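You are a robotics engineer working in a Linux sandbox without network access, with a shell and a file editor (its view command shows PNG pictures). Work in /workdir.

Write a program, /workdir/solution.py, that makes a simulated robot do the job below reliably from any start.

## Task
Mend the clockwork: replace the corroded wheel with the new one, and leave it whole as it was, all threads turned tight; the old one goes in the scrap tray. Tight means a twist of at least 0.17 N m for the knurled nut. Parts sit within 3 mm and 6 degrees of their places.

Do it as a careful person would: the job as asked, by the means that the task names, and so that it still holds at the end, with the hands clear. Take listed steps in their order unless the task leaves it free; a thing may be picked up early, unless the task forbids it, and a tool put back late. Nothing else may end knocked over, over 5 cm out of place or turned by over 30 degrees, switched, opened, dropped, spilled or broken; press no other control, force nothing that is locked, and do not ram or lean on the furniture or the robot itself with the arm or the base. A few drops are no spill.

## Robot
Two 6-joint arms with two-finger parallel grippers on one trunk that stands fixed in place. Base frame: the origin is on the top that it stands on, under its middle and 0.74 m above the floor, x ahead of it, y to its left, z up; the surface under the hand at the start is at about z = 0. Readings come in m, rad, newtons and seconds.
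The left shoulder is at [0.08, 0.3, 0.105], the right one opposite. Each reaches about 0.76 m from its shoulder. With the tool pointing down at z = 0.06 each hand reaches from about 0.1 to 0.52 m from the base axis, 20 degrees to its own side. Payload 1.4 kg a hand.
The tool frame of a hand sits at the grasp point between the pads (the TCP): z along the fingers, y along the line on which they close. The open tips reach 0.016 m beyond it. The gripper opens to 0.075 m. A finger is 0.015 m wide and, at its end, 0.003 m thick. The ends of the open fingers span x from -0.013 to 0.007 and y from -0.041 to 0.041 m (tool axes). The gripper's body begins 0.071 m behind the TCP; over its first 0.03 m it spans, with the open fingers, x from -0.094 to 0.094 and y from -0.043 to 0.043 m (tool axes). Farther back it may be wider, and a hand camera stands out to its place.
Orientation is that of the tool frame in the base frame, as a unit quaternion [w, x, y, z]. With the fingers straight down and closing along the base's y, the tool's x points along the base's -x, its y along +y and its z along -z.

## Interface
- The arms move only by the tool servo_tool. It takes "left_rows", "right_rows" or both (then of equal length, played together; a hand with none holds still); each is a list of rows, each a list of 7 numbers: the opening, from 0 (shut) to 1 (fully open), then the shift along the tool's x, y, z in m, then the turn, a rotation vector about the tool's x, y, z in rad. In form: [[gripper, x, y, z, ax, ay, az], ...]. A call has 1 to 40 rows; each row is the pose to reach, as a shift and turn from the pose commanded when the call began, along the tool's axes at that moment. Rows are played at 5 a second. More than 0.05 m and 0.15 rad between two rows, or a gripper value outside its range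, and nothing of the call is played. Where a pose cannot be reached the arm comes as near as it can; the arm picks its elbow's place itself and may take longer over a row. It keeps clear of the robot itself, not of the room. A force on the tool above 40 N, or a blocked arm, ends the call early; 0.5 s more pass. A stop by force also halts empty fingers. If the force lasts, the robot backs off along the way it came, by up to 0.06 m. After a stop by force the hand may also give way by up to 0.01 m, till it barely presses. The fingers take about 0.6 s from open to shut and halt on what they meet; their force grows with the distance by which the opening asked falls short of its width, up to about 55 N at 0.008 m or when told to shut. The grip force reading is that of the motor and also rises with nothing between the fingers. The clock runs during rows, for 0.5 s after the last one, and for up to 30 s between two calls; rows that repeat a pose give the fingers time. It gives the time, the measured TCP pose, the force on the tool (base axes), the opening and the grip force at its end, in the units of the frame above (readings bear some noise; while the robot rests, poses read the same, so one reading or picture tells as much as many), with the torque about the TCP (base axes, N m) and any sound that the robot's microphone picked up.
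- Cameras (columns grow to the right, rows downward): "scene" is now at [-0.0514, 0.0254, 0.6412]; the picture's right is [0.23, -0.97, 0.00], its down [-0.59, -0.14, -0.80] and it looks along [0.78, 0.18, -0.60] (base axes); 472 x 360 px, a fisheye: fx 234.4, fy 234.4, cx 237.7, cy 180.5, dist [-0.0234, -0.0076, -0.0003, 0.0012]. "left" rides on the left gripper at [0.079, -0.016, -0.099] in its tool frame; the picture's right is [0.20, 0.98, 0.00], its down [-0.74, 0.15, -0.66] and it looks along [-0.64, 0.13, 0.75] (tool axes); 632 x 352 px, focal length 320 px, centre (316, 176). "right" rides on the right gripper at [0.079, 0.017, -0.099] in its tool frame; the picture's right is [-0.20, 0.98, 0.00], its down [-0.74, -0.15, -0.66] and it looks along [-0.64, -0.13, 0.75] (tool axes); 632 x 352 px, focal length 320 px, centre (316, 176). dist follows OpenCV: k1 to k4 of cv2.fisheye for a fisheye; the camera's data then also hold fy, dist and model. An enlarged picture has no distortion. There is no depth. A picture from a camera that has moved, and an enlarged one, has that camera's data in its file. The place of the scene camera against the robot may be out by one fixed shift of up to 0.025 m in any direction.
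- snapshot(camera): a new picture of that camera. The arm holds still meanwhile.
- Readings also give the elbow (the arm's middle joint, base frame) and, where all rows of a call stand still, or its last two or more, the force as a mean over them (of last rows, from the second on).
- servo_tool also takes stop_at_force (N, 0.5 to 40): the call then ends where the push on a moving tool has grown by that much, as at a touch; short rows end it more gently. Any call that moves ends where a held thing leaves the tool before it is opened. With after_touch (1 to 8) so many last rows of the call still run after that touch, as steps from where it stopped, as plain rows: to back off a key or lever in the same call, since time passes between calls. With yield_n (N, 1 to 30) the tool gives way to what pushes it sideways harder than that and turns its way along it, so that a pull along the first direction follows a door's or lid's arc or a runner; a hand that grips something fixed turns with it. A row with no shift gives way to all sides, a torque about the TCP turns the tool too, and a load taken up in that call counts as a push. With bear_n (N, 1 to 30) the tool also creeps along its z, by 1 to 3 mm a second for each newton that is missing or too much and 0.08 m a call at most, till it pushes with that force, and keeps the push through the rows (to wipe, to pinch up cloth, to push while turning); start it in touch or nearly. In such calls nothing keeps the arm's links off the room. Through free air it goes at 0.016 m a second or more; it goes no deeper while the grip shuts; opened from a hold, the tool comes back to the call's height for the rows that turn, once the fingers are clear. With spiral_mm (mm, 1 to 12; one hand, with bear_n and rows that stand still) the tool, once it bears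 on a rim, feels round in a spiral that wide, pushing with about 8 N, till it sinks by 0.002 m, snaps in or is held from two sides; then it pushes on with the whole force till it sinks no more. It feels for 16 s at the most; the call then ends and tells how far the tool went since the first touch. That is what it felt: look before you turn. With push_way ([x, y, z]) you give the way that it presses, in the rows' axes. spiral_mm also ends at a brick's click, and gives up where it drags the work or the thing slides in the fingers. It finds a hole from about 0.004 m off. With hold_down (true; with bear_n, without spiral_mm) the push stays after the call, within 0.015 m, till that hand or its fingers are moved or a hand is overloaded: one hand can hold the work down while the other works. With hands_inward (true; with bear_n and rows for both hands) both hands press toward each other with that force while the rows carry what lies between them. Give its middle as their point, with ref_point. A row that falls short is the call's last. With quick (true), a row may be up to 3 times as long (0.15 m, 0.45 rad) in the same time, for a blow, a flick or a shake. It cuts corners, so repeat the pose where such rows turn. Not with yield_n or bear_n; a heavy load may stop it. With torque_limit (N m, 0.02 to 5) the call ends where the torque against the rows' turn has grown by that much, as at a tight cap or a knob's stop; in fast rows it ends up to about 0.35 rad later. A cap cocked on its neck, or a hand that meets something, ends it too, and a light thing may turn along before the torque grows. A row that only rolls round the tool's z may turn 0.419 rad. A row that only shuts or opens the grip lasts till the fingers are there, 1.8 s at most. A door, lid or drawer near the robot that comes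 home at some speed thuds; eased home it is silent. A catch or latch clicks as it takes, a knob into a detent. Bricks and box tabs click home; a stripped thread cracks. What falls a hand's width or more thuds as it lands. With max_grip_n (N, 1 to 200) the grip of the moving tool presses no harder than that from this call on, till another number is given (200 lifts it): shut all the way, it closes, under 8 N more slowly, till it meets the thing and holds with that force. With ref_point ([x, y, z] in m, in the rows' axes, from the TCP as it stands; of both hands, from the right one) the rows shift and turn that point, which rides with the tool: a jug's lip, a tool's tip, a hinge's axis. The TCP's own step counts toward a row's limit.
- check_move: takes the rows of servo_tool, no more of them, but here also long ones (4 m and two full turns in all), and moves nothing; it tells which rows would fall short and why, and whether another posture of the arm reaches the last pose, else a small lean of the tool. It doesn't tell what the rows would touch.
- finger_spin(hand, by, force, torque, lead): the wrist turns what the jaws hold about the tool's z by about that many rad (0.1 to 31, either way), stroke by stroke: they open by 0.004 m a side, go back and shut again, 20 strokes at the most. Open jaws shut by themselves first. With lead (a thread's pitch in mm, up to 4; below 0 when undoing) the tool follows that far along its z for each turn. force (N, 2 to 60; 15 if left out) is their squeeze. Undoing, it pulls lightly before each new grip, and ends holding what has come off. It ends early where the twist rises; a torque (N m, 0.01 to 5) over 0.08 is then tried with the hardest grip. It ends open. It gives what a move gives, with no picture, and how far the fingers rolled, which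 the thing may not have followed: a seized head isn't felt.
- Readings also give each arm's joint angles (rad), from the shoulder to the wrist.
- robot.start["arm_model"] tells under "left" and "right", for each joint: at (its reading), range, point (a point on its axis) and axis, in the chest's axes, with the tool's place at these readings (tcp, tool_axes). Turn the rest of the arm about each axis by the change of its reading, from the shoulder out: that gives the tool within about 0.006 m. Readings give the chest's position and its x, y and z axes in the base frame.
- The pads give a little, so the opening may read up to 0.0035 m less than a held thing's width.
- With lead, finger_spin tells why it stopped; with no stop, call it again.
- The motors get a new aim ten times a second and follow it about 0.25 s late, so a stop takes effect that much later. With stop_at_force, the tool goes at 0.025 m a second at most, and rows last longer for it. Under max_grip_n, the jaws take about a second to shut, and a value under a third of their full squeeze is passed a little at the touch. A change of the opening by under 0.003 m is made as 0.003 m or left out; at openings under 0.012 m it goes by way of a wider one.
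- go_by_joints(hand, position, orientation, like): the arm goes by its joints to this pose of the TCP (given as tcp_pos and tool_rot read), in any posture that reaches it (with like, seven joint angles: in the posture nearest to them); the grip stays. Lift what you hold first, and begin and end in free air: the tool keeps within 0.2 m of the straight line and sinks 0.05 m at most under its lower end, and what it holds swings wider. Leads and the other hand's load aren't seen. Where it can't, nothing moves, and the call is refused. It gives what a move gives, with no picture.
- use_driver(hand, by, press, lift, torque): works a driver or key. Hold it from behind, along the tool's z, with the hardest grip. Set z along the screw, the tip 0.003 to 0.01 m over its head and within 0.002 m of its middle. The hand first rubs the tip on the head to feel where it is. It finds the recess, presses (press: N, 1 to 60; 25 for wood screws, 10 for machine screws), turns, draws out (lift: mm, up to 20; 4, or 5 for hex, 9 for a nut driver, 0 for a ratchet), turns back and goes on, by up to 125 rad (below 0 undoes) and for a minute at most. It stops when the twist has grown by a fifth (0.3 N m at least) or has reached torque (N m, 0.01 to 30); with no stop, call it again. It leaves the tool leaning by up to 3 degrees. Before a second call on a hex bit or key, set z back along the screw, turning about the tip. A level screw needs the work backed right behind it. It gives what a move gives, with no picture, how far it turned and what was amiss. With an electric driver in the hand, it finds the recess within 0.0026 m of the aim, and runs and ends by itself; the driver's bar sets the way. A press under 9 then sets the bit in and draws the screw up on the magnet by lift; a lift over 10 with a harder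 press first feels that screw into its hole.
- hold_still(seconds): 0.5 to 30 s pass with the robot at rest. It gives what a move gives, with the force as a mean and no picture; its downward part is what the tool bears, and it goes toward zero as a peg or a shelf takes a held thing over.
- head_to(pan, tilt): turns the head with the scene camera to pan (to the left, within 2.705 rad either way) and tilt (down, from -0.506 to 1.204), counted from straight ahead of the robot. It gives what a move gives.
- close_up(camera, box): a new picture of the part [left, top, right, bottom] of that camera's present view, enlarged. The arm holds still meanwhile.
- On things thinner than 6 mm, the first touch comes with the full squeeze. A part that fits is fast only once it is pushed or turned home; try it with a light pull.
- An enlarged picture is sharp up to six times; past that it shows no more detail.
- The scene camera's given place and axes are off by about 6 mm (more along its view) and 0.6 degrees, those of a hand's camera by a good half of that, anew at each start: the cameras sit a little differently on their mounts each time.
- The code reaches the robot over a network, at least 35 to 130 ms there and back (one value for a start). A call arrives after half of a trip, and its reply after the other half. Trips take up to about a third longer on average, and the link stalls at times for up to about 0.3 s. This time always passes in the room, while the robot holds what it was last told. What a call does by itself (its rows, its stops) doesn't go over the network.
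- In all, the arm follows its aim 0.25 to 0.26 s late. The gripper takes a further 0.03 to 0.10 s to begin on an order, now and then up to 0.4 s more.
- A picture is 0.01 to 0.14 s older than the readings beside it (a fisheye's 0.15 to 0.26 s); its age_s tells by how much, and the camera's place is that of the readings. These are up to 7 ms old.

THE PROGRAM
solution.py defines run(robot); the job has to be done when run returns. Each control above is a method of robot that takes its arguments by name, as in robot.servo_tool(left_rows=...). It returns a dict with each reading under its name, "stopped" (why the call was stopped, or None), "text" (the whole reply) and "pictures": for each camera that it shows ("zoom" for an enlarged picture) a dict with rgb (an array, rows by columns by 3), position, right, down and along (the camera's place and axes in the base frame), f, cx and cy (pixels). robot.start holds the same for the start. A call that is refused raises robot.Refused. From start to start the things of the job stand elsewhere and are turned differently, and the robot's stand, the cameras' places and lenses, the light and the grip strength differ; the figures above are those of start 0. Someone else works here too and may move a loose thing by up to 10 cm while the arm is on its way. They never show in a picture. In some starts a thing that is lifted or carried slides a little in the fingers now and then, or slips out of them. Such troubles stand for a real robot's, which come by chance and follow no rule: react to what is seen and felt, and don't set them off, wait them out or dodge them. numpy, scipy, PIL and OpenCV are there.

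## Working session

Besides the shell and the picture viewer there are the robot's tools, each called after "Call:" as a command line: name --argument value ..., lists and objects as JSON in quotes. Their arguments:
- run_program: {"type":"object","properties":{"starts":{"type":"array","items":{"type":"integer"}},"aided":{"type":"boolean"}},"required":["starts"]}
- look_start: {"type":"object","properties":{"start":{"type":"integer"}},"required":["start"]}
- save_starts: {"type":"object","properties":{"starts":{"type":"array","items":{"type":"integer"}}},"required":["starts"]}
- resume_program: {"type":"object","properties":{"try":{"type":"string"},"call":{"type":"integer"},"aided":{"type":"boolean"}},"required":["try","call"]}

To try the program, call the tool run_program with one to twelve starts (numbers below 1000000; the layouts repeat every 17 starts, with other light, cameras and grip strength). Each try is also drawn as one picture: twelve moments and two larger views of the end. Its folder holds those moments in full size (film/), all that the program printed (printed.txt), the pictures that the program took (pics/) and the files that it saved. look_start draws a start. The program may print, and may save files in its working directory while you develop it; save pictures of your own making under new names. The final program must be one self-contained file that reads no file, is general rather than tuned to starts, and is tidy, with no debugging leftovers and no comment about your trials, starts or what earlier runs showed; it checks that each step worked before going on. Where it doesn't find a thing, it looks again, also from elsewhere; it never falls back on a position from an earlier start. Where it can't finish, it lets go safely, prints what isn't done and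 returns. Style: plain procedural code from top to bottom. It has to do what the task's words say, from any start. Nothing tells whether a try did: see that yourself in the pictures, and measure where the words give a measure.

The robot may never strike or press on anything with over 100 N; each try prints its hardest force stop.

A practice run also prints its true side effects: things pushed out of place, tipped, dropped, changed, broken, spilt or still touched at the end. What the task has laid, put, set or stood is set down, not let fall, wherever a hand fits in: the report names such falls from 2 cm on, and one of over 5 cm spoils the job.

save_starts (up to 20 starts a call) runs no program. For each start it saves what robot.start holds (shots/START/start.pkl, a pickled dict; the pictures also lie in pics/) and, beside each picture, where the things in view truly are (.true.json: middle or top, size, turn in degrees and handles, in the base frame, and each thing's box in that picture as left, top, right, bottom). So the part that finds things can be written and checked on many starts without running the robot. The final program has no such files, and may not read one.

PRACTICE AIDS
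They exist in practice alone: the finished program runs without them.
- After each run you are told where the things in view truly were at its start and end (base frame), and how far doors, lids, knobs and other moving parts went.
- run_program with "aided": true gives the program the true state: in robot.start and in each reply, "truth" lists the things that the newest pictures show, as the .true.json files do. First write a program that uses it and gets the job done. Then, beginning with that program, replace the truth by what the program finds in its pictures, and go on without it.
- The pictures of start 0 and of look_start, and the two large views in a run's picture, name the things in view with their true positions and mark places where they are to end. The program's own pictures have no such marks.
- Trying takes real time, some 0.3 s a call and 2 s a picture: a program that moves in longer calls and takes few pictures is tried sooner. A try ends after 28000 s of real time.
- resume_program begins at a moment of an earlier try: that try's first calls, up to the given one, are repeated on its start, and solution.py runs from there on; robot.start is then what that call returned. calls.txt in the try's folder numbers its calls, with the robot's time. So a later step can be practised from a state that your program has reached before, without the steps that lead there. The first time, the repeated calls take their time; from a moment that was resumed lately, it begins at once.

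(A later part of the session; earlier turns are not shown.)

```bash
cd /workdir/dev; cat job.py
```

```text
# ---------------------------------------------------------------- going about

def other_hand(hand):
    return "right" if hand == "left" else "left"


def rise(robot, hand):
    W = true_tool(hand)
    if W[2, 3] < TRAVEL_Z - 0.006:
        move(robot, hand, need(overhead(hand, W, margin=0.0), "there is no way up"))


def rest(robot, hand):
    """Fold an arm out to its side."""
    if not ARM[hand]["resting"]:
        rise(robot, hand)
        way = 1.4 * ARM[hand]["side"]
        x, y = ARM[hand]["point"][0][:2] + 0.19 * np.array([np.cos(way), np.sin(way)])
        reply = swing(robot, hand, pointing((x, y, 0.155), way))
        if ARM[hand]["adrift"]:
            hold_here(robot, hand, reply)
        ARM[hand]["resting"] = True


def make_way(robot, hand):
    rest(robot, other_hand(hand))
    rise(robot, hand)


def travel(robot, hand, W, width=None, z=TRAVEL_Z):
    """Bring the tool over the pose W, with the other arm out of the way."""
    make_way(robot, hand)
    swing(robot, hand, need(overhead(hand, W, z, 0.02), "it is out of reach"), width)


def lag(hand):
    """How far the tool is from where it was sent, which tells how hard it presses."""
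    return (ARM[hand]["read"] - ARM[hand]["aim"])[:3, 3]


def creep(robot, hand, W, step=0.03):
    """A straight move that has to end without pressing hard on anything."""
    move(robot, hand, W, step)
    need(np.linalg.norm(lag(hand)) < 0.016, "something is in the way")


def nudge(robot, hand, shift, turn=(0, 0, 0), about=(0, 0, 0), step=0.03):
    """Send the tool on from where it was last sent, by a shift and a turn about a point."""
    D = frame(np.add(about, shift), rot(turn)) @ frame(np.negative(about))
    creep(robot, hand, D @ true_tool(hand, ARM[hand]["aim"]), step)


def ease(robot, hand):
    """Take back most of the push and twist with which the tool bears on something."""
    arm = ARM[hand]
    play(robot, hand, between(arm["aim"], arm["aim"] @ twist(0.65 * untwist(inv(arm["aim"]) @ arm["read"]))))


def trim(robot, hand, W):
    """Make up for what the soft arm falls short of the pose W."""
    for _ in range(3):
        short = (W - true_tool(hand))[:3, 3]
        if not 0.001 < np.linalg.norm(short) < 0.008 or np.linalg.norm(lag(hand)) > 0.007:
            break
        nudge(robot, hand, 0.8 * short)
    need(np.linalg.norm((W - true_tool(hand))[:3, 3]) < 0.0055, "the fingers do not get round it")


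# ---------------------------------------------------------------- searching

def holder(name):
    return next((hand for hand, (held, _) in WORLD["held"].items() if held == name), None)


def placed(name):
    return name in WORLD["loose"] or name in WORLD["fitted"]


def whereabouts(name):
    return WORLD["loose"][name] if name in WORLD["loose"] else WORLD["stand"] @ WORLD["fitted"][name]


def note(name, P):
    """Keep in mind where a part was seen, fitted or loose. P is None if it was not seen."""
    for record in ("loose", "fitted", "missing"):
        WORLD[record].pop(name, None)
    WORLD["done"].discard(name)
    WORLD["last seen"][name] = need(P, "it is not where it was")[:3, 3]
    B = inv(WORLD["stand"]) @ P
    up = B[2, 3] - SEAT[name][2]
    true = B[2, 2] > 0.99 and (name != "bridge" or B[0, 0] > 0.99)
    if true and np.linalg.norm(B[:2, 3] - SEAT[name][:2]) < 0.003 and abs(up) < 0.003 + THREAD * (name in NUTS):
        WORLD["fitted"][name] = raised(flat(*SEAT[name], yaw_of(B)), max(up, 0) * (name in NUTS))
    else:
        WORLD["loose"][name] = P


def head_zoom(robot, point, size):
    pic = WORLD["lens"]
    Q = apply(inv(WORLD["head"] @ view_of(pic)["pose"]), point)
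    half = max(pic["f"] * size / 2 / np.linalg.norm(Q), 30)
    u = unit(Q[:2]) * np.arccos(unit(Q)[2]) * pic["f"] + (pic["cx"], pic["cy"])
    u = np.clip(u, half, np.array(pic["rgb"].shape[1::-1]) - half)
    box = [float(x) for x in (*(u - half), *(u + half))]
    view = view_of(robot.close_up(camera="scene", box=box)["pictures"]["zoom"])
    view["pose"] = WORLD["head"] @ view["pose"]
    return view


def survey(robot, pan):
    """With both arms out of the way, enlarged pictures of the whole table."""
    for hand in ARM:
        rest(robot, hand)
    robot.head_to(pan=pan, tilt=0.95)
    WORLD["lens"] = robot.snapshot(camera="scene")["pictures"]["scene"]
    return [head_zoom(robot, (x, y, 0), 0.43) for x in (0.19, 0.39) for y in (-0.33, 0.03, 0.39)]


def check_fitted(view, T):
    """Count as missing the parts that ought to show on the stand, which is at T in the camera's frame, and do not."""
    WORLD["fitted"].update(WORLD["missing"])
    WORLD["missing"] = {}
    camera = WORLD["stand"] @ inv(T)
    loose = [(SHAPE[name], inv(camera) @ P) for name, P in WORLD["loose"].items()]
    for name in [name for name in STACK[::-1] if name in WORLD["fitted"]]:
        part = SHAPE[name]["plain"] if name in NUTS else SHAPE[name]
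        found = fit(view, [(part, np.eye(4))], T @ WORLD["fitted"][name], spread(0.0006, (1, 1, 2)),
                    fitted_parts(camera, name) + loose, 2, SHAPE[name]["turns"])
        say("audit", name, "%.2f" % found["score"], found["count"])
        if found["score"] < 0.25 and found["count"] > 0.4 * len(part["edges"]):
            WORLD["last seen"][name] = whereabouts(name)[:3, 3]
            WORLD["done"].discard(name)
            WORLD["missing"][name] = WORLD["fitted"].pop(name)


def find_stand(robot, views):
    """Find the stand, and from its size in the picture how high the head's camera truly is."""
    E = [oblong(0.0999, 0.0499, 0.0267, 16, 8), oblong(0.1101, 0.0598, 0.0215, 12, 6)]
    if "bridge" in WORLD["fitted"]:
        E += [oblong(0.0999, 0.0119, 0.085, 12, 1), ring(0.026, 0.098, n=20)]
    for x, y, yaw in scan(views, np.vstack(E), np.arange(0, np.pi, 0.04), 3):
        view = head_zoom(robot, (x, y, 0.05), 0.27)
        T0 = inv(view["pose"]) @ flat(x, y, 0, yaw)
        found = fit(view, movement_parts(), T0, along_ray(T0, 0.018, spread(0.005, (0.8, 0.8, 2.5))), tries=24, turns=(0, np.pi))
        trace("head stand", "", view, found, movement_parts(), (), T0)
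        if found["score"] > (0.45 if WORLD["stand"] is None else 0.36):
            S = view["pose"] @ found["pose"]
            if WORLD["stand"] is None:
                WORLD["head"] = raised(WORLD["head"], -S[2, 3])
                for view in views:
                    view["pose"] = raised(view["pose"], -S[2, 3])
            S = flat(*S[:2, 3], 0, yaw_of(S))
            if WORLD["stand"] is None or np.abs(untwist(inv(WORLD["stand"]) @ S) / (1, 1, 1, 1, 1, 5)).max() > 0.003:
                WORLD["stand"] = S
            check_fitted(view, found["pose"])
            return True
    return False


def overlook(robot):
    """Look over the table for the stand, the tray and the bare places. Returns the pictures."""
    for pan in (0.0, 0.3, -0.3):
        views = survey(robot, pan)
        tray = tray_in(views) if find_stand(robot, views) else None
        if tray is not None:
            WORLD.update(tray=tray, bare=bare_table(views), doubt=False)
            WORLD.setdefault("at first", top_view(views, 0.008))
            return views
    raise Mishap("the stand or the scrap tray is nowhere to be seen")


def is_corroded(view, name, T):
    u = np.round(pixels(view, apply(T, ring(0.85 * SHAPE[name]["radius"], 0.01)[:, :3]))).astype(int)
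    u = np.clip(u, 0, np.array(view["free"].shape[::-1]) - 1)
    r, g, _ = np.median(view["rgb"][u[:, 1], u[:, 0]], 0)
    return g > 1.15 * r


def find_spare(robot, views):
    """The pose of the new wheel if the head sees it stand on the table, else None."""
    best = (0.45, None)
    for x, y, _ in scan(views, ring(SHAPE["new wheel"]["radius"] - 0.001, 0.011), [0], 8):
        view = head_zoom(robot, (x, y, 0.01), field("new wheel"))
        T0 = inv(view["pose"]) @ flat(x, y, 0)
        found = fit_part(view, "new wheel", T0, along_ray(T0, 0.008, spread(0.002, (6, 6, 4))), tries=12)
        if found["score"] > best[0] and not is_corroded(view, "new wheel", found["pose"]):
            best = (found["score"], view["pose"] @ found["pose"])
        if best[0] > 0.6:
            break
    return best[1]


def identify(robot, hand, name, point, up):
    """The pose of a part that lies any way up near a point, as this hand sees it, or None."""
    wide = look(robot, hand, point, 0.3 if name == "bridge" else field(name) + 0.09)
    camera = camera_pose(hand, wide)
    up, others = camera[:3, :3].T @ up, fitted_parts(camera, name)
    known = [apply(inv(camera) @ whereabouts(other), MIDDLE[:3, 3])
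             for other in {*WORLD["loose"], *NUTS} - {name} if placed(other)]
    tried = []
    for draft in drafts(wide, name, apply(inv(camera), point), up, (0.93, 1.04, 1.17, 1.32, 1.5), others, 6, 2):
        p = apply(draft["pose"], MIDDLE[:3, 3])
        if draft["even"] < 0.2 or len(tried) > 2 or any(np.linalg.norm(unit(q) - unit(p)) * p[2] < 0.013 for q in tried + known):
            continue
        tried.append(p)
        view = wide if name == "bridge" else look(robot, hand, apply(camera, p), 1.1 * field(name))
        fits = [detailed(view, name, close["pose"], others)
                for close in drafts(view, name, p, up, (0.9, 0.95, 1, 1.05, 1.1), others, 2, 8)[:6]]
        best = max(fits, key=lambda found: found["even"] * faces(name, found["pose"]))["pose"]
        found = either_way_up(view, name, best, others)
        trace("id %.2f " % found["even"] + name, hand, view, found, [(SHAPE[name], np.eye(4))], others, draft["pose"])
        if (found["score"] > 0.48 and found["even"] > (0.52 if "wheel" in name else 0.35) and faces(name, found["pose"])
                and (name == "bridge" or is_corroded(view, name, found["pose"]) == (name == "old wheel"))):
            return camera @ found["pose"]
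    return None


def examine(robot, name, point):
    """Bring a hand's camera to a point on the table and look for a part there. Its pose, or None."""
    for hand, W in vantages(point):
        meet_stand(robot, hand)
        make_way(robot, hand)
        if passable(robot, hand, [W], 0.075):
            swing(robot, hand, W, 0.075)
            P = identify(robot, hand, name, point, (0, 0, 1))
            return P if P is not None and -0.025 < lowest(name, P) < (0.11 if on_stand(P) else 0.05) else None
    return None


def search(robot, name):
    """Look for a part where the table has changed and where it was last, and now and then all over the table."""
    views = overlook(robot)
    if placed(name):
        return
    P = None if name in WORLD["last seen"] else find_spare(robot, views)
    last = WORLD["last seen"].get(name, WORLD["stand"][:3, 3])
    suspects = changes(top_view(views, 0.008), WORLD["at first"], ~WORLD["bare"] & ~under_parts(0.012))
    all_over = [np.array(p) for p in product((0.15, 0.27, 0.39, 0.51), np.arange(-0.6, 0.7, 0.15))]
    say("search", name, "last", last, "suspects", np.round(suspects, 3).tolist())
    for places in (suspects, [last[:2]], all_over * (WORLD["attempt"] % 4 == 3)):
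        for x, y in sorted(places, key=lambda p: np.linalg.norm(p - last[:2])):
            P = examine(robot, name, np.array([x, y, 0.015])) if P is None else P
    note(name, need(P, "it is nowhere to be seen"))
    say("found", name, untwist(P), "stand", untwist(WORLD["stand"]), "tray", WORLD["tray"][:2, 3])


# ---------------------------------------------------------------- taking and setting down

def meet_stand(robot, hand):
    """Let a hand that has not seen the stand yet have a look at the whole of it, if it is near enough."""
    S = WORLD["stand"]
    out = from_base(hand, S[:3, 3])
    if not ARM[hand]["known"] and np.linalg.norm(out) < 0.58:
        yaw = yaw_of(S) + np.pi / 2
        yaw += np.pi * (np.cos(yaw - bearing(hand, S[:3, 3])) < 0)
        p = S[:2, 3] - 0.035 * np.array([np.cos(yaw), np.sin(yaw)]) - unit(out) * max(np.linalg.norm(out) - 0.4, 0)
        travel(robot, hand, pointing((*p, 0), yaw), None, 0.16)
        check_stand(robot, hand)


def check_stand(robot, hand, view=None):
    WORLD["doubt"] = not sight_stand(hand, view or look(robot, hand))
    need(not WORLD["doubt"], "the stand is not where it was")


def reach_fitted(robot, hand, name, W):
    """Bring the open fingers round a part of the movement."""
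    meet_stand(robot, hand)
    travel(robot, hand, W, opening(name))
    check_stand(robot, hand)
    creep(robot, hand, raised(W, 0.018))
    check_stand(robot, hand)
    creep(robot, hand, W, 0.01)
    check_stand(robot, hand)
    trim(robot, hand, W)


def close_in(robot, hand, name, P, W):
    """Bring the open fingers to the pose W round the part at P, following it by eye. Returns where it is."""
    stages = (0.012, 5, 0.045, 0.02), (0.003, 3, 0.02, 0.02), (0.002, 2, 0.0, 0.01), (0.002, 2, 0.0, None)
    for shift, tilt, back, step in stages:
        seen = sight_part(robot, hand, name, P, shift, tilt)
        if not holder(name):
            note(name, seen)
        R = tipping(P[:3, 2], need(seen, "it is not where it was")[:3, 2])
        if name == "bridge":
            R = rot(seen[:3, 2] * wrapped(2 * yaw_of(inv(frame(R=R) @ P) @ seen)) / 2) @ R
        W, P = frame(seen[:3, 3], R if step else None) @ frame(-P[:3, 3]) @ W, seen
        if step:
            creep(robot, hand, short_of(hand, W, back), step)
    trim(robot, hand, W)
    return P


def draw_off(robot, hand):
    """Raise a held part straight up till it is free of its pin or of the table."""
    name, B = WORLD["held"][hand]
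    W = true_tool(hand)
    up = min(clearance(name, W @ B) + 0.003, TRAVEL_Z - W[2, 3])
    if up > 0:
        move(robot, hand, raised(W, up), 0.01)


def squeezed(hand, name, P):
    """The pose in the tool's frame of a part that stood at P, once the fingers have pushed it to their middle."""
    B = inv(true_tool(hand)) @ P
    pads = np.array([0, 0, SHAPE[name]["pads"][int(B[2, 2] > 0)]])
    return frame(apply(B, pads) * (1, 0, 1), tipping(B[:3, 2], unit(B[:3, 2] * (1, 0, 1))) @ B[:3, :3]) @ frame(-pads)


def lift(robot, hand, name, P):
    """Shut the fingers on the part at P and lift it."""
    set_grip(robot, hand, 0)
    WORLD["loose"].pop(name, None)
    WORLD["fitted"].pop(name, None)
    WORLD["held"][hand] = name, squeezed(hand, name, P)
    state(hand, "shut on " + name)
    need(gripping(hand), "it is not in the fingers")
    WORLD["missed"].pop(name, None)
    draw_off(robot, hand)
    sight_held(robot, hand)
    rise(robot, hand)
    return hand


def take(robot, name):
    """Pick a part up with the handiest grip that the robot can get to. Returns the hand."""
    P = whereabouts(name)
    for hand, W in islice(grips(name, P), 80):
        meet_stand(robot, hand)
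        make_way(robot, hand)
        if passable(robot, hand, [overhead(hand, W), raised(W, 0.03), W], opening(name)):
            say("take", name, hand, untwist(inv(W) @ P), "aside %.2f" % wrapped(heading(W) - bearing(hand, P[:3, 3])))
            if name in WORLD["fitted"]:
                reach_fitted(robot, hand, name, W)
< truncated lines 338-426 >
...robot, hand, W if seen is None else frame((seen - P)[:3, 3]) @ W)
            nudge(robot, hand, step, step=0.005)
            state(hand, "dragged")
            rise(robot, hand)
            set_grip(robot, hand, 0.075)
            return
    raise Mishap("it is out of reach")


def set_down(robot, hand, P):
    """Stand the held part at P on the table or in the tray."""
    name, B = WORLD["held"][hand]
    travel(robot, hand, need(tool_for(hand, name, P, B), "the place is out of reach"))
    sight_held(robot, hand, False)
    W = tool_below(hand, P)
    touch_down(robot, hand, W)
    P = let_go(robot, hand)
    note(name, sight_part(robot, hand, name, P, 0.003, 3))
    say("set down", name, untwist(WORLD["loose"][name]))


def park(robot, name):
    """Stand a part upright on the bare table."""
    hand = in_hand(robot, name)
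    set_down(robot, hand, free_place(hand))


def fetch(robot, name):
    """Get a part into a hand that can bring it to where it belongs, by way of the table if need be."""
    for _ in range(4):
        hand = in_hand(robot, name)
        if suits(hand, name, WORLD["held"][hand][1], 0.04):
            return hand
        park(robot, name)
    raise Mishap("no hand can bring it there")


def scrap(robot, name):
    """Lay a wheel in the scrap tray."""
    hand, tray = fetch(robot, name), WORLD["tray"]
    way = bearing(hand, tray[:3, 3])
    travel(robot, hand, pointing(apply(flat(*tray[:3, 3], way), (-0.05, -0.13 * ARM[hand]["side"], 0)), way), z=0.15)
    view = look(robot, hand)
    blank(view, apply(inv(ARM[hand]["mount"]) @ WORLD["held"][hand][1], ring(0.032, 0.01)[:, :3]))
    view["pose"] = camera_pose(hand, view)
    seen = tray_in([view])
    say("tray", tray[:2, 3], None if seen is None else seen[:2, 3])
    WORLD["doubt"] = seen is None or np.linalg.norm((seen - tray)[:3, 3]) > 0.035
    need(not WORLD["doubt"], "the tray is not where it was")
    set_down(robot, hand, seen)
    P = WORLD["loose"][name]
    need(np.linalg.norm((P - seen)[:2, 3]) < 0.025 and P[2, 2] > 0.98, "it does not lie flat in the tray")
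    WORLD["done"].add(name)


# ---------------------------------------------------------------- fitting a part on its pins

def shrunk(v, by):
    return unit(v) * max(np.linalg.norm(v) - by, 0)


def misfit(hand, goal):
    """Where the held part is, the level shift and the turn that put it over the goal, and how far its holes are off."""
    name, B = WORLD["held"][hand]
    now = true_tool(hand) @ B
    shift = (goal - now)[:3, 3] * (1, 1, 0)
    turn = np.r_[shrunk(np.cross(now[:3, 2], (0, 0, 1))[:2], 0.012), yaw_of(inv(now) @ goal) * (name == "bridge")]
    return now[:3, 3], shift, turn, np.linalg.norm(shift) + 0.07 * abs(turn[2]) + 0.03 * np.linalg.norm(turn[:2])


def watch(robot, hand):
    view = sight_held(robot, hand)
    check_stand(robot, hand, view if WORLD["held"][hand][0] == "bridge" else None)


def thread_on(robot, hand):
    """Lower the held part, steering by the pictures, till its pins have entered it."""
    name, B = WORLD["held"][hand]
    meet_stand(robot, hand)
    travel(robot, hand, need(tool_for(hand, name, seat(name), B), "its seat is out of reach"))
    watch(robot, hand)
    W, pin = tool_below(hand, seat(name)), SHAPE[name]["pin"]
    goal = W @ WORLD["held"][hand][1]
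    creep(robot, hand, raised(W, pin + 0.011), 0.02)
    free, blocked, middle = max(lag(hand)[2], -0.002), 0, goal
    for _ in range(30):
        watch(robot, hand)
        p, shift, turn, off = misfit(hand, goal)
        above = p[2] - goal[2, 3] - pin
        say("thread", name, "above %.1f off %.1f" % (above * 1e3, off * 1e3), (shift[:2] * 1e3).round(1), np.degrees(turn).round(1), "lag", (lag(hand) * 1e3).round(1))
        need(off < 0.02, "it has shifted in the fingers")
        if above < -0.003:
            need(off < 0.003, "it went down beside its pin")
            return goal
        if above < 0.001 and lag(hand)[2] > free + 0.0045 or above < 0.005 and lag(hand)[2] > free + 0.007:
            blocked += 1
            drop = (0.0, 0.002, -0.012)[(blocked - 1) % 3]
            if drop < 0:
                way = heading(W) + (0, np.pi, np.pi / 2, -np.pi / 2)[(blocked // 3 - 1) % 4] + np.pi * (above > 0)
                goal = frame((0.0012 * np.cos(way), 0.0012 * np.sin(way), 0)) @ middle
        elif above < -0.0014 and off < 0.003:
            nudge(robot, hand, (0, 0, -0.004), step=0.003)
            continue
        elif off < 0.0009:
            drop = np.clip(above - 0.002, 0.004, 0.006)
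        else:
            drop = np.clip(above - 0.003 - 0.3 * off, 0.0, 0.005)
        nudge(robot, hand, 0.8 * shift - (0, 0, drop), 0.8 * turn, p, step=0.003)
        for _ in range(4 if off > 0.0009 or above > drop else 0):
            p, shift, turn, off = misfit(hand, goal)
            if off > 0.0005 and np.linalg.norm(lag(hand)[:2]) < 0.007:
                nudge(robot, hand, shift, turn, p)
    raise Mishap("it does not go on")


def put_on(robot, hand):
    """Slide the held wheel or bridge down onto its seat."""
    name = WORLD["held"][hand][0]
    goal = thread_on(robot, hand)
    for _ in range(3):
        height = (true_tool(hand) @ WORLD["held"][hand][1] - goal)[2, 3]
        nudge(robot, hand, (0, 0, lag(hand)[2] - height - 0.006), step=0.004)
        watch(robot, hand)
        state(hand, "pressed")
        if (true_tool(hand) @ WORLD["held"][hand][1] - goal)[2, 3] < 0.0015:
            break
    P = let_go(robot, hand)
    WORLD["fitted"][name] = inv(WORLD["stand"]) @ P
    sight_stand(hand, look(robot, hand))
    P = sight_part(robot, hand, name, P, 0.002, 2)
    note(name, P)
    say("seated", name, ((inv(seat(name)) @ P)[:3, 3] * 1e3).round(1), np.degrees(P[:2, 2]).round(1))
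    need(name in WORLD["fitted"], "it is not on its seat")


# ---------------------------------------------------------------- the nuts

def arc(hand, name, lean, a, b, rise_a, rise_b, step):
    """Tool poses that turn a nut from the heading a to the heading b."""
    n = max(1, int(np.ceil(abs(b - a) / step)))
    poses = [nut_pose(name, a + (b - a) * t, lean, rise_a + (rise_b - rise_a) * t) for t in np.arange(1, n + 1) / n]
    return [forward(hand, need(joints_for(hand, W, -0.03), "it is out of reach"))[0] for W in poses]


def heading_now(hand, name):
    ahead = bearing(hand, seat(name)[:3, 3])
    return ahead + wrapped(heading(true_tool(hand, ARM[hand]["aim"])) - ahead)


def stroke(robot, hand, name, lean, a, b, rise_a, rise_b, grip):
    """Open, go back to the heading a, shut to the width grip, and turn the nut to the heading b."""
    back = arc(hand, name, lean, heading_now(hand, name), a, rise_a, rise_a, 0.42)
    back[:1] = between(ARM[hand]["aim"], back[0], 0.1, 0.44)
    turn = arc(hand, name, lean, a, b, rise_a, rise_b, 0.42) if a != b else []
    grips = [0.035 / 0.075] * (len(back) + 2) + [grip / 0.075] * (len(turn) + 1)
    play(robot, hand, [ARM[hand]["aim"]] + back + back[-1:] * 2 + turn, grips, quick=True)


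def nut_height(robot, hand, name, guess):
    """How far a nut on or over its stud stands above its seat."""
    WORLD["fitted"][name] = raised(frame(SEAT[name]), guess)
    sight_stand(hand, look(robot, hand))
    P = raised(seat(name), guess)
    view = look(robot, hand, apply(P, (0, 0, 0.01)), field(name) + 0.006)
    camera = camera_pose(hand, view)
    for aside, tries in ((0.0006, 6), (0.002, 30)):
        found = fit_part(view, name, inv(camera) @ P, spread(np.array([aside, aside, 0.003]), 1000 * aside + 0.4), tries=tries)
        if found["score"] > 0.5:
            break
    WORLD["last seen"][name] = P[:3, 3]
    if found["score"] < 0.3:
        note(name, None)
    say("nut", ((camera @ found["pose"] - seat(name))[:3, 3] * 1e3).round(1))
    return (camera @ found["pose"] - seat(name))[2, 3]


def reach_nut(robot, name):
    """Bring the open fingers round a nut on its stud. Returns the hand, its lean and the ends of its strokes."""
    hand, lean, _, _ = nut_grip(name)
    WORLD["done"].discard(name)
    P = WORLD["stand"] @ WORLD["fitted"][name]
    reach_fitted(robot, hand, name, need(tool_for(hand, name, P, usual_hold(name, lean)), "it is out of reach"))
    return nut_grip(name, [hand])


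def unscrew(robot, name):
    """Turn a nut off its stud and lift it away."""
    hand, lean, a, b = reach_nut(robot, name)
    height = nut_height(robot, hand, name, WORLD["fitted"][name][2, 3] - SEAT[name][2])
    for _ in range(30):
        up = min(height, THREAD)
        stroke(robot, hand, name, lean, a, b, up, up + 0.003, 0.0)
        height += PITCH * (b - a) / (2 * np.pi)
        state(hand, "height %.1f" % (height * 1e3))
        need(ARM[hand]["width"] > 0.02, "the fingers came off it")
        if height > THREAD + 0.0003:
            nudge(robot, hand, (0, 0, 0.006))
            state(hand, "pull")
            height = nut_height(robot, hand, name, THREAD + 0.003)
            if height > THREAD + 0.002:
                return lift(robot, hand, name, raised(seat(name), height))
            nudge(robot, hand, (0, 0, -0.008))
    raise Mishap("it does not come off")


def twist_felt(hand):
    return -ARM[hand]["moment"] @ ARM[hand]["read"][:3, 2]


def tighten(robot, hand, name, lean, a, b, up):
    """Turn a nut slowly with the full grip till it is tight. False if the stroke ends before that."""
    stroke(robot, hand, name, lean, b, b, up, up, 0.0)
    reply = play(robot, hand, arc(hand, name, lean, b, a + 0.3, up, up, 0.12), torque_limit=0.13)
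    way, firm = heading_now(hand, name), 0
    state(hand, "slow to %.2f of %.2f" % (way, a))
    while reply["stopped"] and way > a + 0.1:
        way -= 0.05 if twist_felt(hand) > 0.12 else 0.1
        play(robot, hand, arc(hand, name, lean, way, way, up, up, 1))
        say("torque %.2f lag %.3f" % (twist_felt(hand), rotvec((ARM[hand]["read"] @ inv(ARM[hand]["aim"]))[:3, :3])[2]))
        firm += twist_felt(hand) > 0.32
        if firm > 5 or firm > 1 and twist_felt(hand) > 0.42:
            ease(robot, hand)
            return True
    ease(robot, hand)
    return False


def screw_on(robot, hand):
    """Put the held nut on its stud and turn it tight."""
    name = WORLD["held"][hand][0]
    thread_on(robot, hand)
    nudge(robot, hand, (0, 0, min(lag(hand)[2] - 0.004, 0)))
    ease(robot, hand)
    set_grip(robot, hand, 0.035)
    del WORLD["held"][hand]
    WORLD["fitted"][name] = raised(frame(SEAT[name]), THREAD)
    turn_home(robot, name, *nut_grip(name, [hand]))


def turn_home(robot, name, hand, lean, a, b):
    """Run a nut down its stud with light strokes, then tighten it."""
    look_from, travel_down = heading_now(hand, name), PITCH * (b - a) / (2 * np.pi)
    height = WORLD["fitted"][name][2, 3] - SEAT[name][2]
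    for _ in range(6):
        height = nut_height(robot, hand, name, height)
        if height > THREAD + 0.003:
            note(name, raised(seat(name), height))
            raise Mishap("it has not reached its thread")
        sag = max(-lag(hand)[2], 0)
        for _ in range(int(min(height - 0.0008, 0.0045) / travel_down)):
            stroke(robot, hand, name, lean, b, a, height + sag - 0.001, height + sag - 0.0015 - travel_down, 0.0225)
            height -= travel_down
            state(hand, "fast")
        tight = height < 0.0016 and any(tighten(robot, hand, name, lean, a, b, sag) for _ in range(3))
        stroke(robot, hand, name, lean, look_from, look_from, height + sag, height + sag, 0.035)
        if tight:
            need(nut_height(robot, hand, name, 0.0) < 0.0015, "it binds before it is home")
            WORLD["done"].add(name)
            return
    raise Mishap("it does not get tight")


# ---------------------------------------------------------------- the job

STACK = ("old wheel", "new wheel", "third wheel", "escape wheel", "bridge", *NUTS)
ATTEMPTS = 12


def take_off(robot, name):
    if name in NUTS and name in WORLD["fitted"]:
        unscrew(robot, name)
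    park(robot, name)


def put_back(robot, name):
    if name in WORLD["fitted"]:
        turn_home(robot, name, *reach_nut(robot, name))
    else:
        (screw_on if name in NUTS else put_on)(robot, fetch(robot, name))


def inspect(robot, _):
    overlook(robot)


def not_done():
    """The parts that are not yet as they are to end, in the order in which they are due."""
    return [name for name in STACK if name not in WORLD["done" if name in ("old wheel", *NUTS) else "fitted"]]


def next_step():
    """The step that is due as things now are, and the name of its part."""
    if WORLD["doubt"]:
        return inspect, "movement"
    for name, _ in WORLD["held"].values():
        return park, name
    for name in STACK:
        if not placed(name):
            return search, name
    top_down = [name for name in STACK[::-1] if name in WORLD["fitted"]]
    for name, P in WORLD["loose"].items():
        if len(WORLD["missed"].get(name, ())) > 1:
            return drag_clear, name
        if on_stand(P):
            return (take_off, top_down[0]) if buried(name) else (park, name)
    for name in not_done():
        if name not in NUTS and top_down and STACK.index(top_down[0]) > STACK.index(name):
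            return take_off, top_down[0]
        return scrap if name == "old wheel" else put_back, name
    return inspect, "whole job"


def free_hands(robot, _):
    """Open fingers that carry nothing, lest they drag what they are shut on, and lift what is held clear."""
    for hand, arm in ARM.items():
        if hand in WORLD["held"] and not gripping(hand):
            WORLD["last seen"][WORLD["held"].pop(hand)[0]] = true_tool(hand)[:3, 3]
        if hand in WORLD["held"]:
            draw_off(robot, hand)
        elif arm["grip"] < 0.35:
            set_grip(robot, hand, max(arm["width"] + 0.012, 0.028))
        if arm["adrift"]:
            rest(robot, hand)


def attempt(robot, step, name):
    """Try a step. If it goes wrong, leave the hands so that any other step can follow, and return False."""
    try:
        step(robot, name)
        return True
    except (Mishap, robot.Refused, ArithmeticError, LookupError, ValueError, cv2.error) as mishap:
        print(f"{name}: {mishap}")
        say("MISHAP", name, mishap)
    if step is not free_hands:
        attempt(robot, free_hands, name)
    return False


def withdraw(robot, _):
    """Set down whatever is still held, and fold the arms away."""
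    for hand in list(WORLD["held"]):
        set_down(robot, hand, free_place(hand))
    for hand in ARM:
        rest(robot, hand)


def begin(robot):
    WORLD.clear()
    WORLD.update({"stand": None, "head": np.eye(4), "attempt": 0, "doubt": False, "done": set(),
                  "fitted": {name: frame(SEAT[name]) for name in SEAT if name != "new wheel"},
                  "loose": {}, "held": {}, "missing": {}, "last seen": {}, "missed": {}})
    set_up_arms(robot.start)
    for hand in ARM:
        calibrate_camera(hand, robot.start["pictures"][hand])
```

```bash
cd /workdir/dev; sed -n 335,430p job.py; cat full.py; cat dbg.py; cat inj.py
```

```text
            say("take", name, hand, untwist(inv(W) @ P), "aside %.2f" % wrapped(heading(W) - bearing(hand, P[:3, 3])))
            if name in WORLD["fitted"]:
                reach_fitted(robot, hand, name, W)
                return lift(robot, hand, name, P)
            travel(robot, hand, W, opening(name))
            WORLD["missed"].setdefault(name, []).append(W)
            if max(true_tool(hand)[2, 2], W[2, 2]) > -0.992:
                creep(robot, hand, short_of(hand, W, 0.08))
            return lift(robot, hand, name, close_in(robot, hand, name, P, W))
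    raise Mishap("it is out of reach")


def hold_aloft(robot, hand):
    p = np.array([0.24, 0.16 * ARM[hand]["side"], 0])
    travel(robot, hand, pointing(p, bearing(hand, p)), z=0.2)


def hand_over(robot, giver, G):
    """Hold out at G a part that is held by its underside, for the other hand to take by its top. Returns that hand."""
    name, taker = WORLD["held"][giver][0], other_hand(giver)
    meet_stand(robot, taker)
    hold_aloft(robot, giver)
    swing(robot, giver, G)
    sight_held(robot, giver)
    P = true_tool(giver) @ WORLD["held"][giver][1]
    try:
        swing(robot, taker, backed(crosswise(name, P), 0.07), opening(name))
        P = need(identify(robot, taker, name, apply(P, MIDDLE[:3, 3]), P[:3, 2]), "the other hand does not see it")
        if P[:3, 2] @ true_tool(taker)[:3, 2] > 0.9:
            WORLD["held"][giver] = name, WORLD["held"][giver][1] @ FLIP
        need(P[:3, 2] @ true_tool(taker)[:3, 2] < -0.9, "it does not face the other hand")
        P = close_in(robot, taker, name, P, crosswise(name, P))
        set_grip(robot, taker, 0)
        state(taker, "shut on " + name)
        need(abs(ARM[taker]["width"] - SHAPE[name]["width"] + 0.0013) < 0.002, "the other hand misses it")
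        WORLD["held"] = {taker: (name, squeezed(taker, name, P))}
    finally:
        empty = giver if taker in WORLD["held"] else taker
        set_grip(robot, empty, opening(name), 2)
        if np.linalg.norm((true_tool(giver) - true_tool(taker))[:3, 3]) < 0.08:
            move(robot, empty, backed(true_tool(empty, ARM[empty]["aim"]), 0.045), 0.015)
    hold_aloft(robot, taker)
    sight_held(robot, taker)
    return taker


def in_hand(robot, name):
    """Get a part into a hand, turning it over if it lies upside down and the hands can meet. Returns the hand."""
    hand = holder(name) or take(robot, name)
    G = meeting(hand, other_hand(hand)) if WORLD["held"][hand][1][2, 2] > 0.75 and WORLD["attempt"] % 4 < 3 else None
    return hand if G is None else hand_over(robot, hand, G)


def let_go(robot, hand):
    """Ease the pressure, open the fingers and draw them up. Returns where the part was left."""
    name, B = WORLD["held"][hand]
    P = true_tool(hand) @ B
    ease(robot, hand)
    set_grip(robot, hand, opening(name))
    del WORLD["held"][hand]
    WORLD["last seen"][name] = P[:3, 3]
    nudge(robot, hand, (0, 0, min(0.025, 0.132 - true_tool(hand)[2, 3])), step=0.013)
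    return P


def touch_down(robot, hand, W):
    """Come down on the pose W till the tool bears lightly on something."""
    creep(robot, hand, raised(W, 0.03))
    creep(robot, hand, raised(W, -0.004), 0.007)
    for _ in range(6):
        state(hand, "down")
        if lag(hand)[2] > 0.005:
            break
        nudge(robot, hand, (0, 0, -0.003))
    need(lag(hand)[2] > 0.004, "there is nothing under the hand")


def drag_clear(robot, name):
    """Drag a part that the fingers do not get round into the open, under their shut tips."""
    P, step = WORLD["loose"][name], way_out(name)
    del WORLD["missed"][name]
    for hand, W in islice(fingertips(name, step), 40):
        meet_stand(robot, hand)
        make_way(robot, hand)
        if passable(robot, hand, [overhead(hand, W), W, frame(step) @ W], 0.0):
            travel(robot, hand, W, 0.075)
            sight_stand(hand, look(robot, hand))
            seen = sight_part(robot, hand, name, P, 0.006, 4)
            del WORLD["loose"][name]
            set_grip(robot, hand, 0)
            say("drag", name, hand, step, W[:3, 3])
            touch_down(robot, hand, W if seen is None else frame((seen - P)[:3, 3]) @ W)
            nudge(robot, hand, step, step=0.005)
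            state(hand, "dragged")
            rise(robot, hand)
            set_grip(robot, hand, 0.075)


def main(robot, fresh=True):
    if fresh:
        begin(robot)
    tried = Counter()
    while True:
        step, name = next_step()
        WORLD["attempt"] = tried[step, name]
        tried[step, name] += 1
        if WORLD["attempt"] == ATTEMPTS:
            break
        checkpoint("%s_%s" % (step.__name__, name.split()[0]))
        say("=====", step.__name__, name, WORLD["attempt"])
        if attempt(robot, step, name) and next_step() == (step, name) == (inspect, "whole job"):
            break
    for count in range(4):
        WORLD["attempt"] = count
        if attempt(robot, withdraw, "hands"):
            break
    print("Not done: " + ", ".join(not_done()) if not_done() else "Done.")


import pickle, time, os
np.set_printoptions(precision=4, suppress=True, linewidth=170)
DBG = {"n": 0, "f": open("trace.txt", "w"), "log": [], "t": 0}


def say(*a):
    print("[%d %.0fs]" % (len(DBG["log"]), DBG["t"]), *a, file=DBG["f"], flush=True)


def trace(tag, hand, view, found, parts, others, T0):
    DBG["n"] += 1
    im = view["rgb"].copy()
    im[view["free"] == 0] = im[view["free"] == 0] // 2 + np.array([0, 0, 50], np.uint8)
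    E = seen_edges(view, parts, found["pose"], others)
    for p in pixels(view, apply(found["pose"], E[:, :3])):
        cv2.circle(im, tuple(np.round(p * 16).astype(int)), 10, (255, 0, 0), -1, cv2.LINE_AA, 4)
    cv2.putText(im, "%s %.2f" % (tag, found["score"]), (3, 28), 0, 0.45, (255, 255, 0), 1)
    cv2.imwrite("v%03d.jpg" % DBG["n"], im[:, :, ::-1], [cv2.IMWRITE_JPEG_QUALITY, 92])
    D = inv(T0) @ found["pose"]
    ref = inv(T0)[:3, 3] + 0.13 * inv(T0)[:3, 2] if tag == "stand" else np.zeros(3)
    say("v%03d" % DBG["n"], tag, hand, "s %.2f n %d" % (found["score"], found["count"]), "d", ((apply(D, ref) - ref) * 1000).round(1), np.degrees(rotvec(D[:3, :3])).round(1))
    pickle.dump({"tag": tag, "hand": hand, "call": len(DBG["log"]), "found": found, "T0": T0, "others": others, "parts": parts, "free": np.packbits(view["free"]),
                 "png": cv2.imencode(".png", view["rgb"])[1], "pic": DBG.get("pic"), "ARM": ARM, "WORLD": WORLD}, open("v%03d.pkl" % DBG["n"], "wb"))


class Log:
    def __init__(s, robot):
        s.r = robot; s.start = robot.start; s.Refused = robot.Refused

    def __getattr__(s, name):
        f = getattr(s.r, name)

        def g(**k):
            t = time.time(); r = f(**k)
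            rr = {a: b for a, b in r.items() if a != 'pictures'}
            rr['pictures'] = {c: {a: b for a, b in p.items() if a != 'rgb'} for c, p in r.get('pictures', {}).items()}
            if rr['pictures']: DBG["pic"] = list(rr['pictures'].values())[0]
            DBG["log"].append((len(DBG["log"]) + 1, name, k, rr, time.time() - t)); DBG["t"] = r.get("time_s", DBG["t"])
            if r["stopped"]: say("STOPPED", name, r["stopped"])
            extra = [l for l in r["text"].split("\n") if not l.startswith(("left_", "right_", "time_s", "chest", "head pan", "left joints", "right joints"))]
            if extra and name not in ("snapshot", "close_up"): say(name, " | ".join(extra))
            return r
        return g


def state(hand, tag=""):
    a = ARM[hand]; W = true_tool(hand)
    say(tag, hand, "stand-frame", (apply(inv(WORLD["stand"]), W[:3, 3]) * 1000).round(1), "lag", ((a["read"] - a["aim"])[:3, 3] * 1000).round(1),
        "tilt", np.degrees(W[:2, 2]).round(1), "q6 %.2f" % a["q"][5], "M", a["moment"], "w", a["width"])


def checkpoint(name):
    pickle.dump((ARM, WORLD), open("ck_%d_%s.pkl" % (len(DBG["log"]), name), "wb"))


def restore(path):
    a, w = pickle.load(open(path, "rb")); ARM.update(a); WORLD.update(w)


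def run(robot):
    try:
        main(Log(robot))
    finally:
        pickle.dump(DBG["log"], open("log.pkl", "wb"))


def restore_v(robot, path):
    d = pickle.load(open(path, "rb")); ARM.update(d["ARM"]); WORLD.update(d["WORLD"])
    if "left_tcp_pos" in robot.start:
        take_readings(robot.start)
        for a in ARM.values(): a["aim"] = a["read"]; a["grip"] = a["width"] / 0.075


_play = play
INJ = {"plan": None, "rng": None}


def play(robot, hand, poses, grips=None, **options):
    if INJ["rng"] is None and WORLD.get("stand") is not None:
        rng = INJ["rng"] = np.random.default_rng(int(abs(WORLD["stand"][1, 3]) * 1e7))
        carries = [(n, ph) for n in STACK[2:] for ph in (0, 1)] + [("old wheel", 0), ("new wheel", 1), ("bridge", 0), ("bridge", 1)]
        INJ["plan"] = {carries[k]: rng.choice(["swing", "swing", "swing", "any"]) for k in rng.choice(len(carries), 3, replace=False)}
    name = WORLD["held"].get(hand, (None,))[0]
    key = name, int("old wheel" in WORLD["done"])
    if name and key in INJ["plan"] and len(poses) >= 3 and grips is None and (options.get("quick") or INJ["plan"][key] == "any" and INJ["rng"].random() < 0.4):
        k = int(INJ["rng"].integers(1, len(poses)))
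        del INJ["plan"][key]
        g = (SHAPE[name]["width"] + 0.008) / 0.075
        _play(robot, hand, poses[:k] + [poses[k]] * 3 + [poses[k]] * 2, [0.0] * k + [g] * 3 + [0.0] * 2, **options)
        print("INJ", name, true_tool(hand)[:3, 3].round(2)); say("INJECTED", name, true_tool(hand)[:3, 3])
        raise Mishap("x")
    return _play(robot, hand, poses, grips, **options)
```

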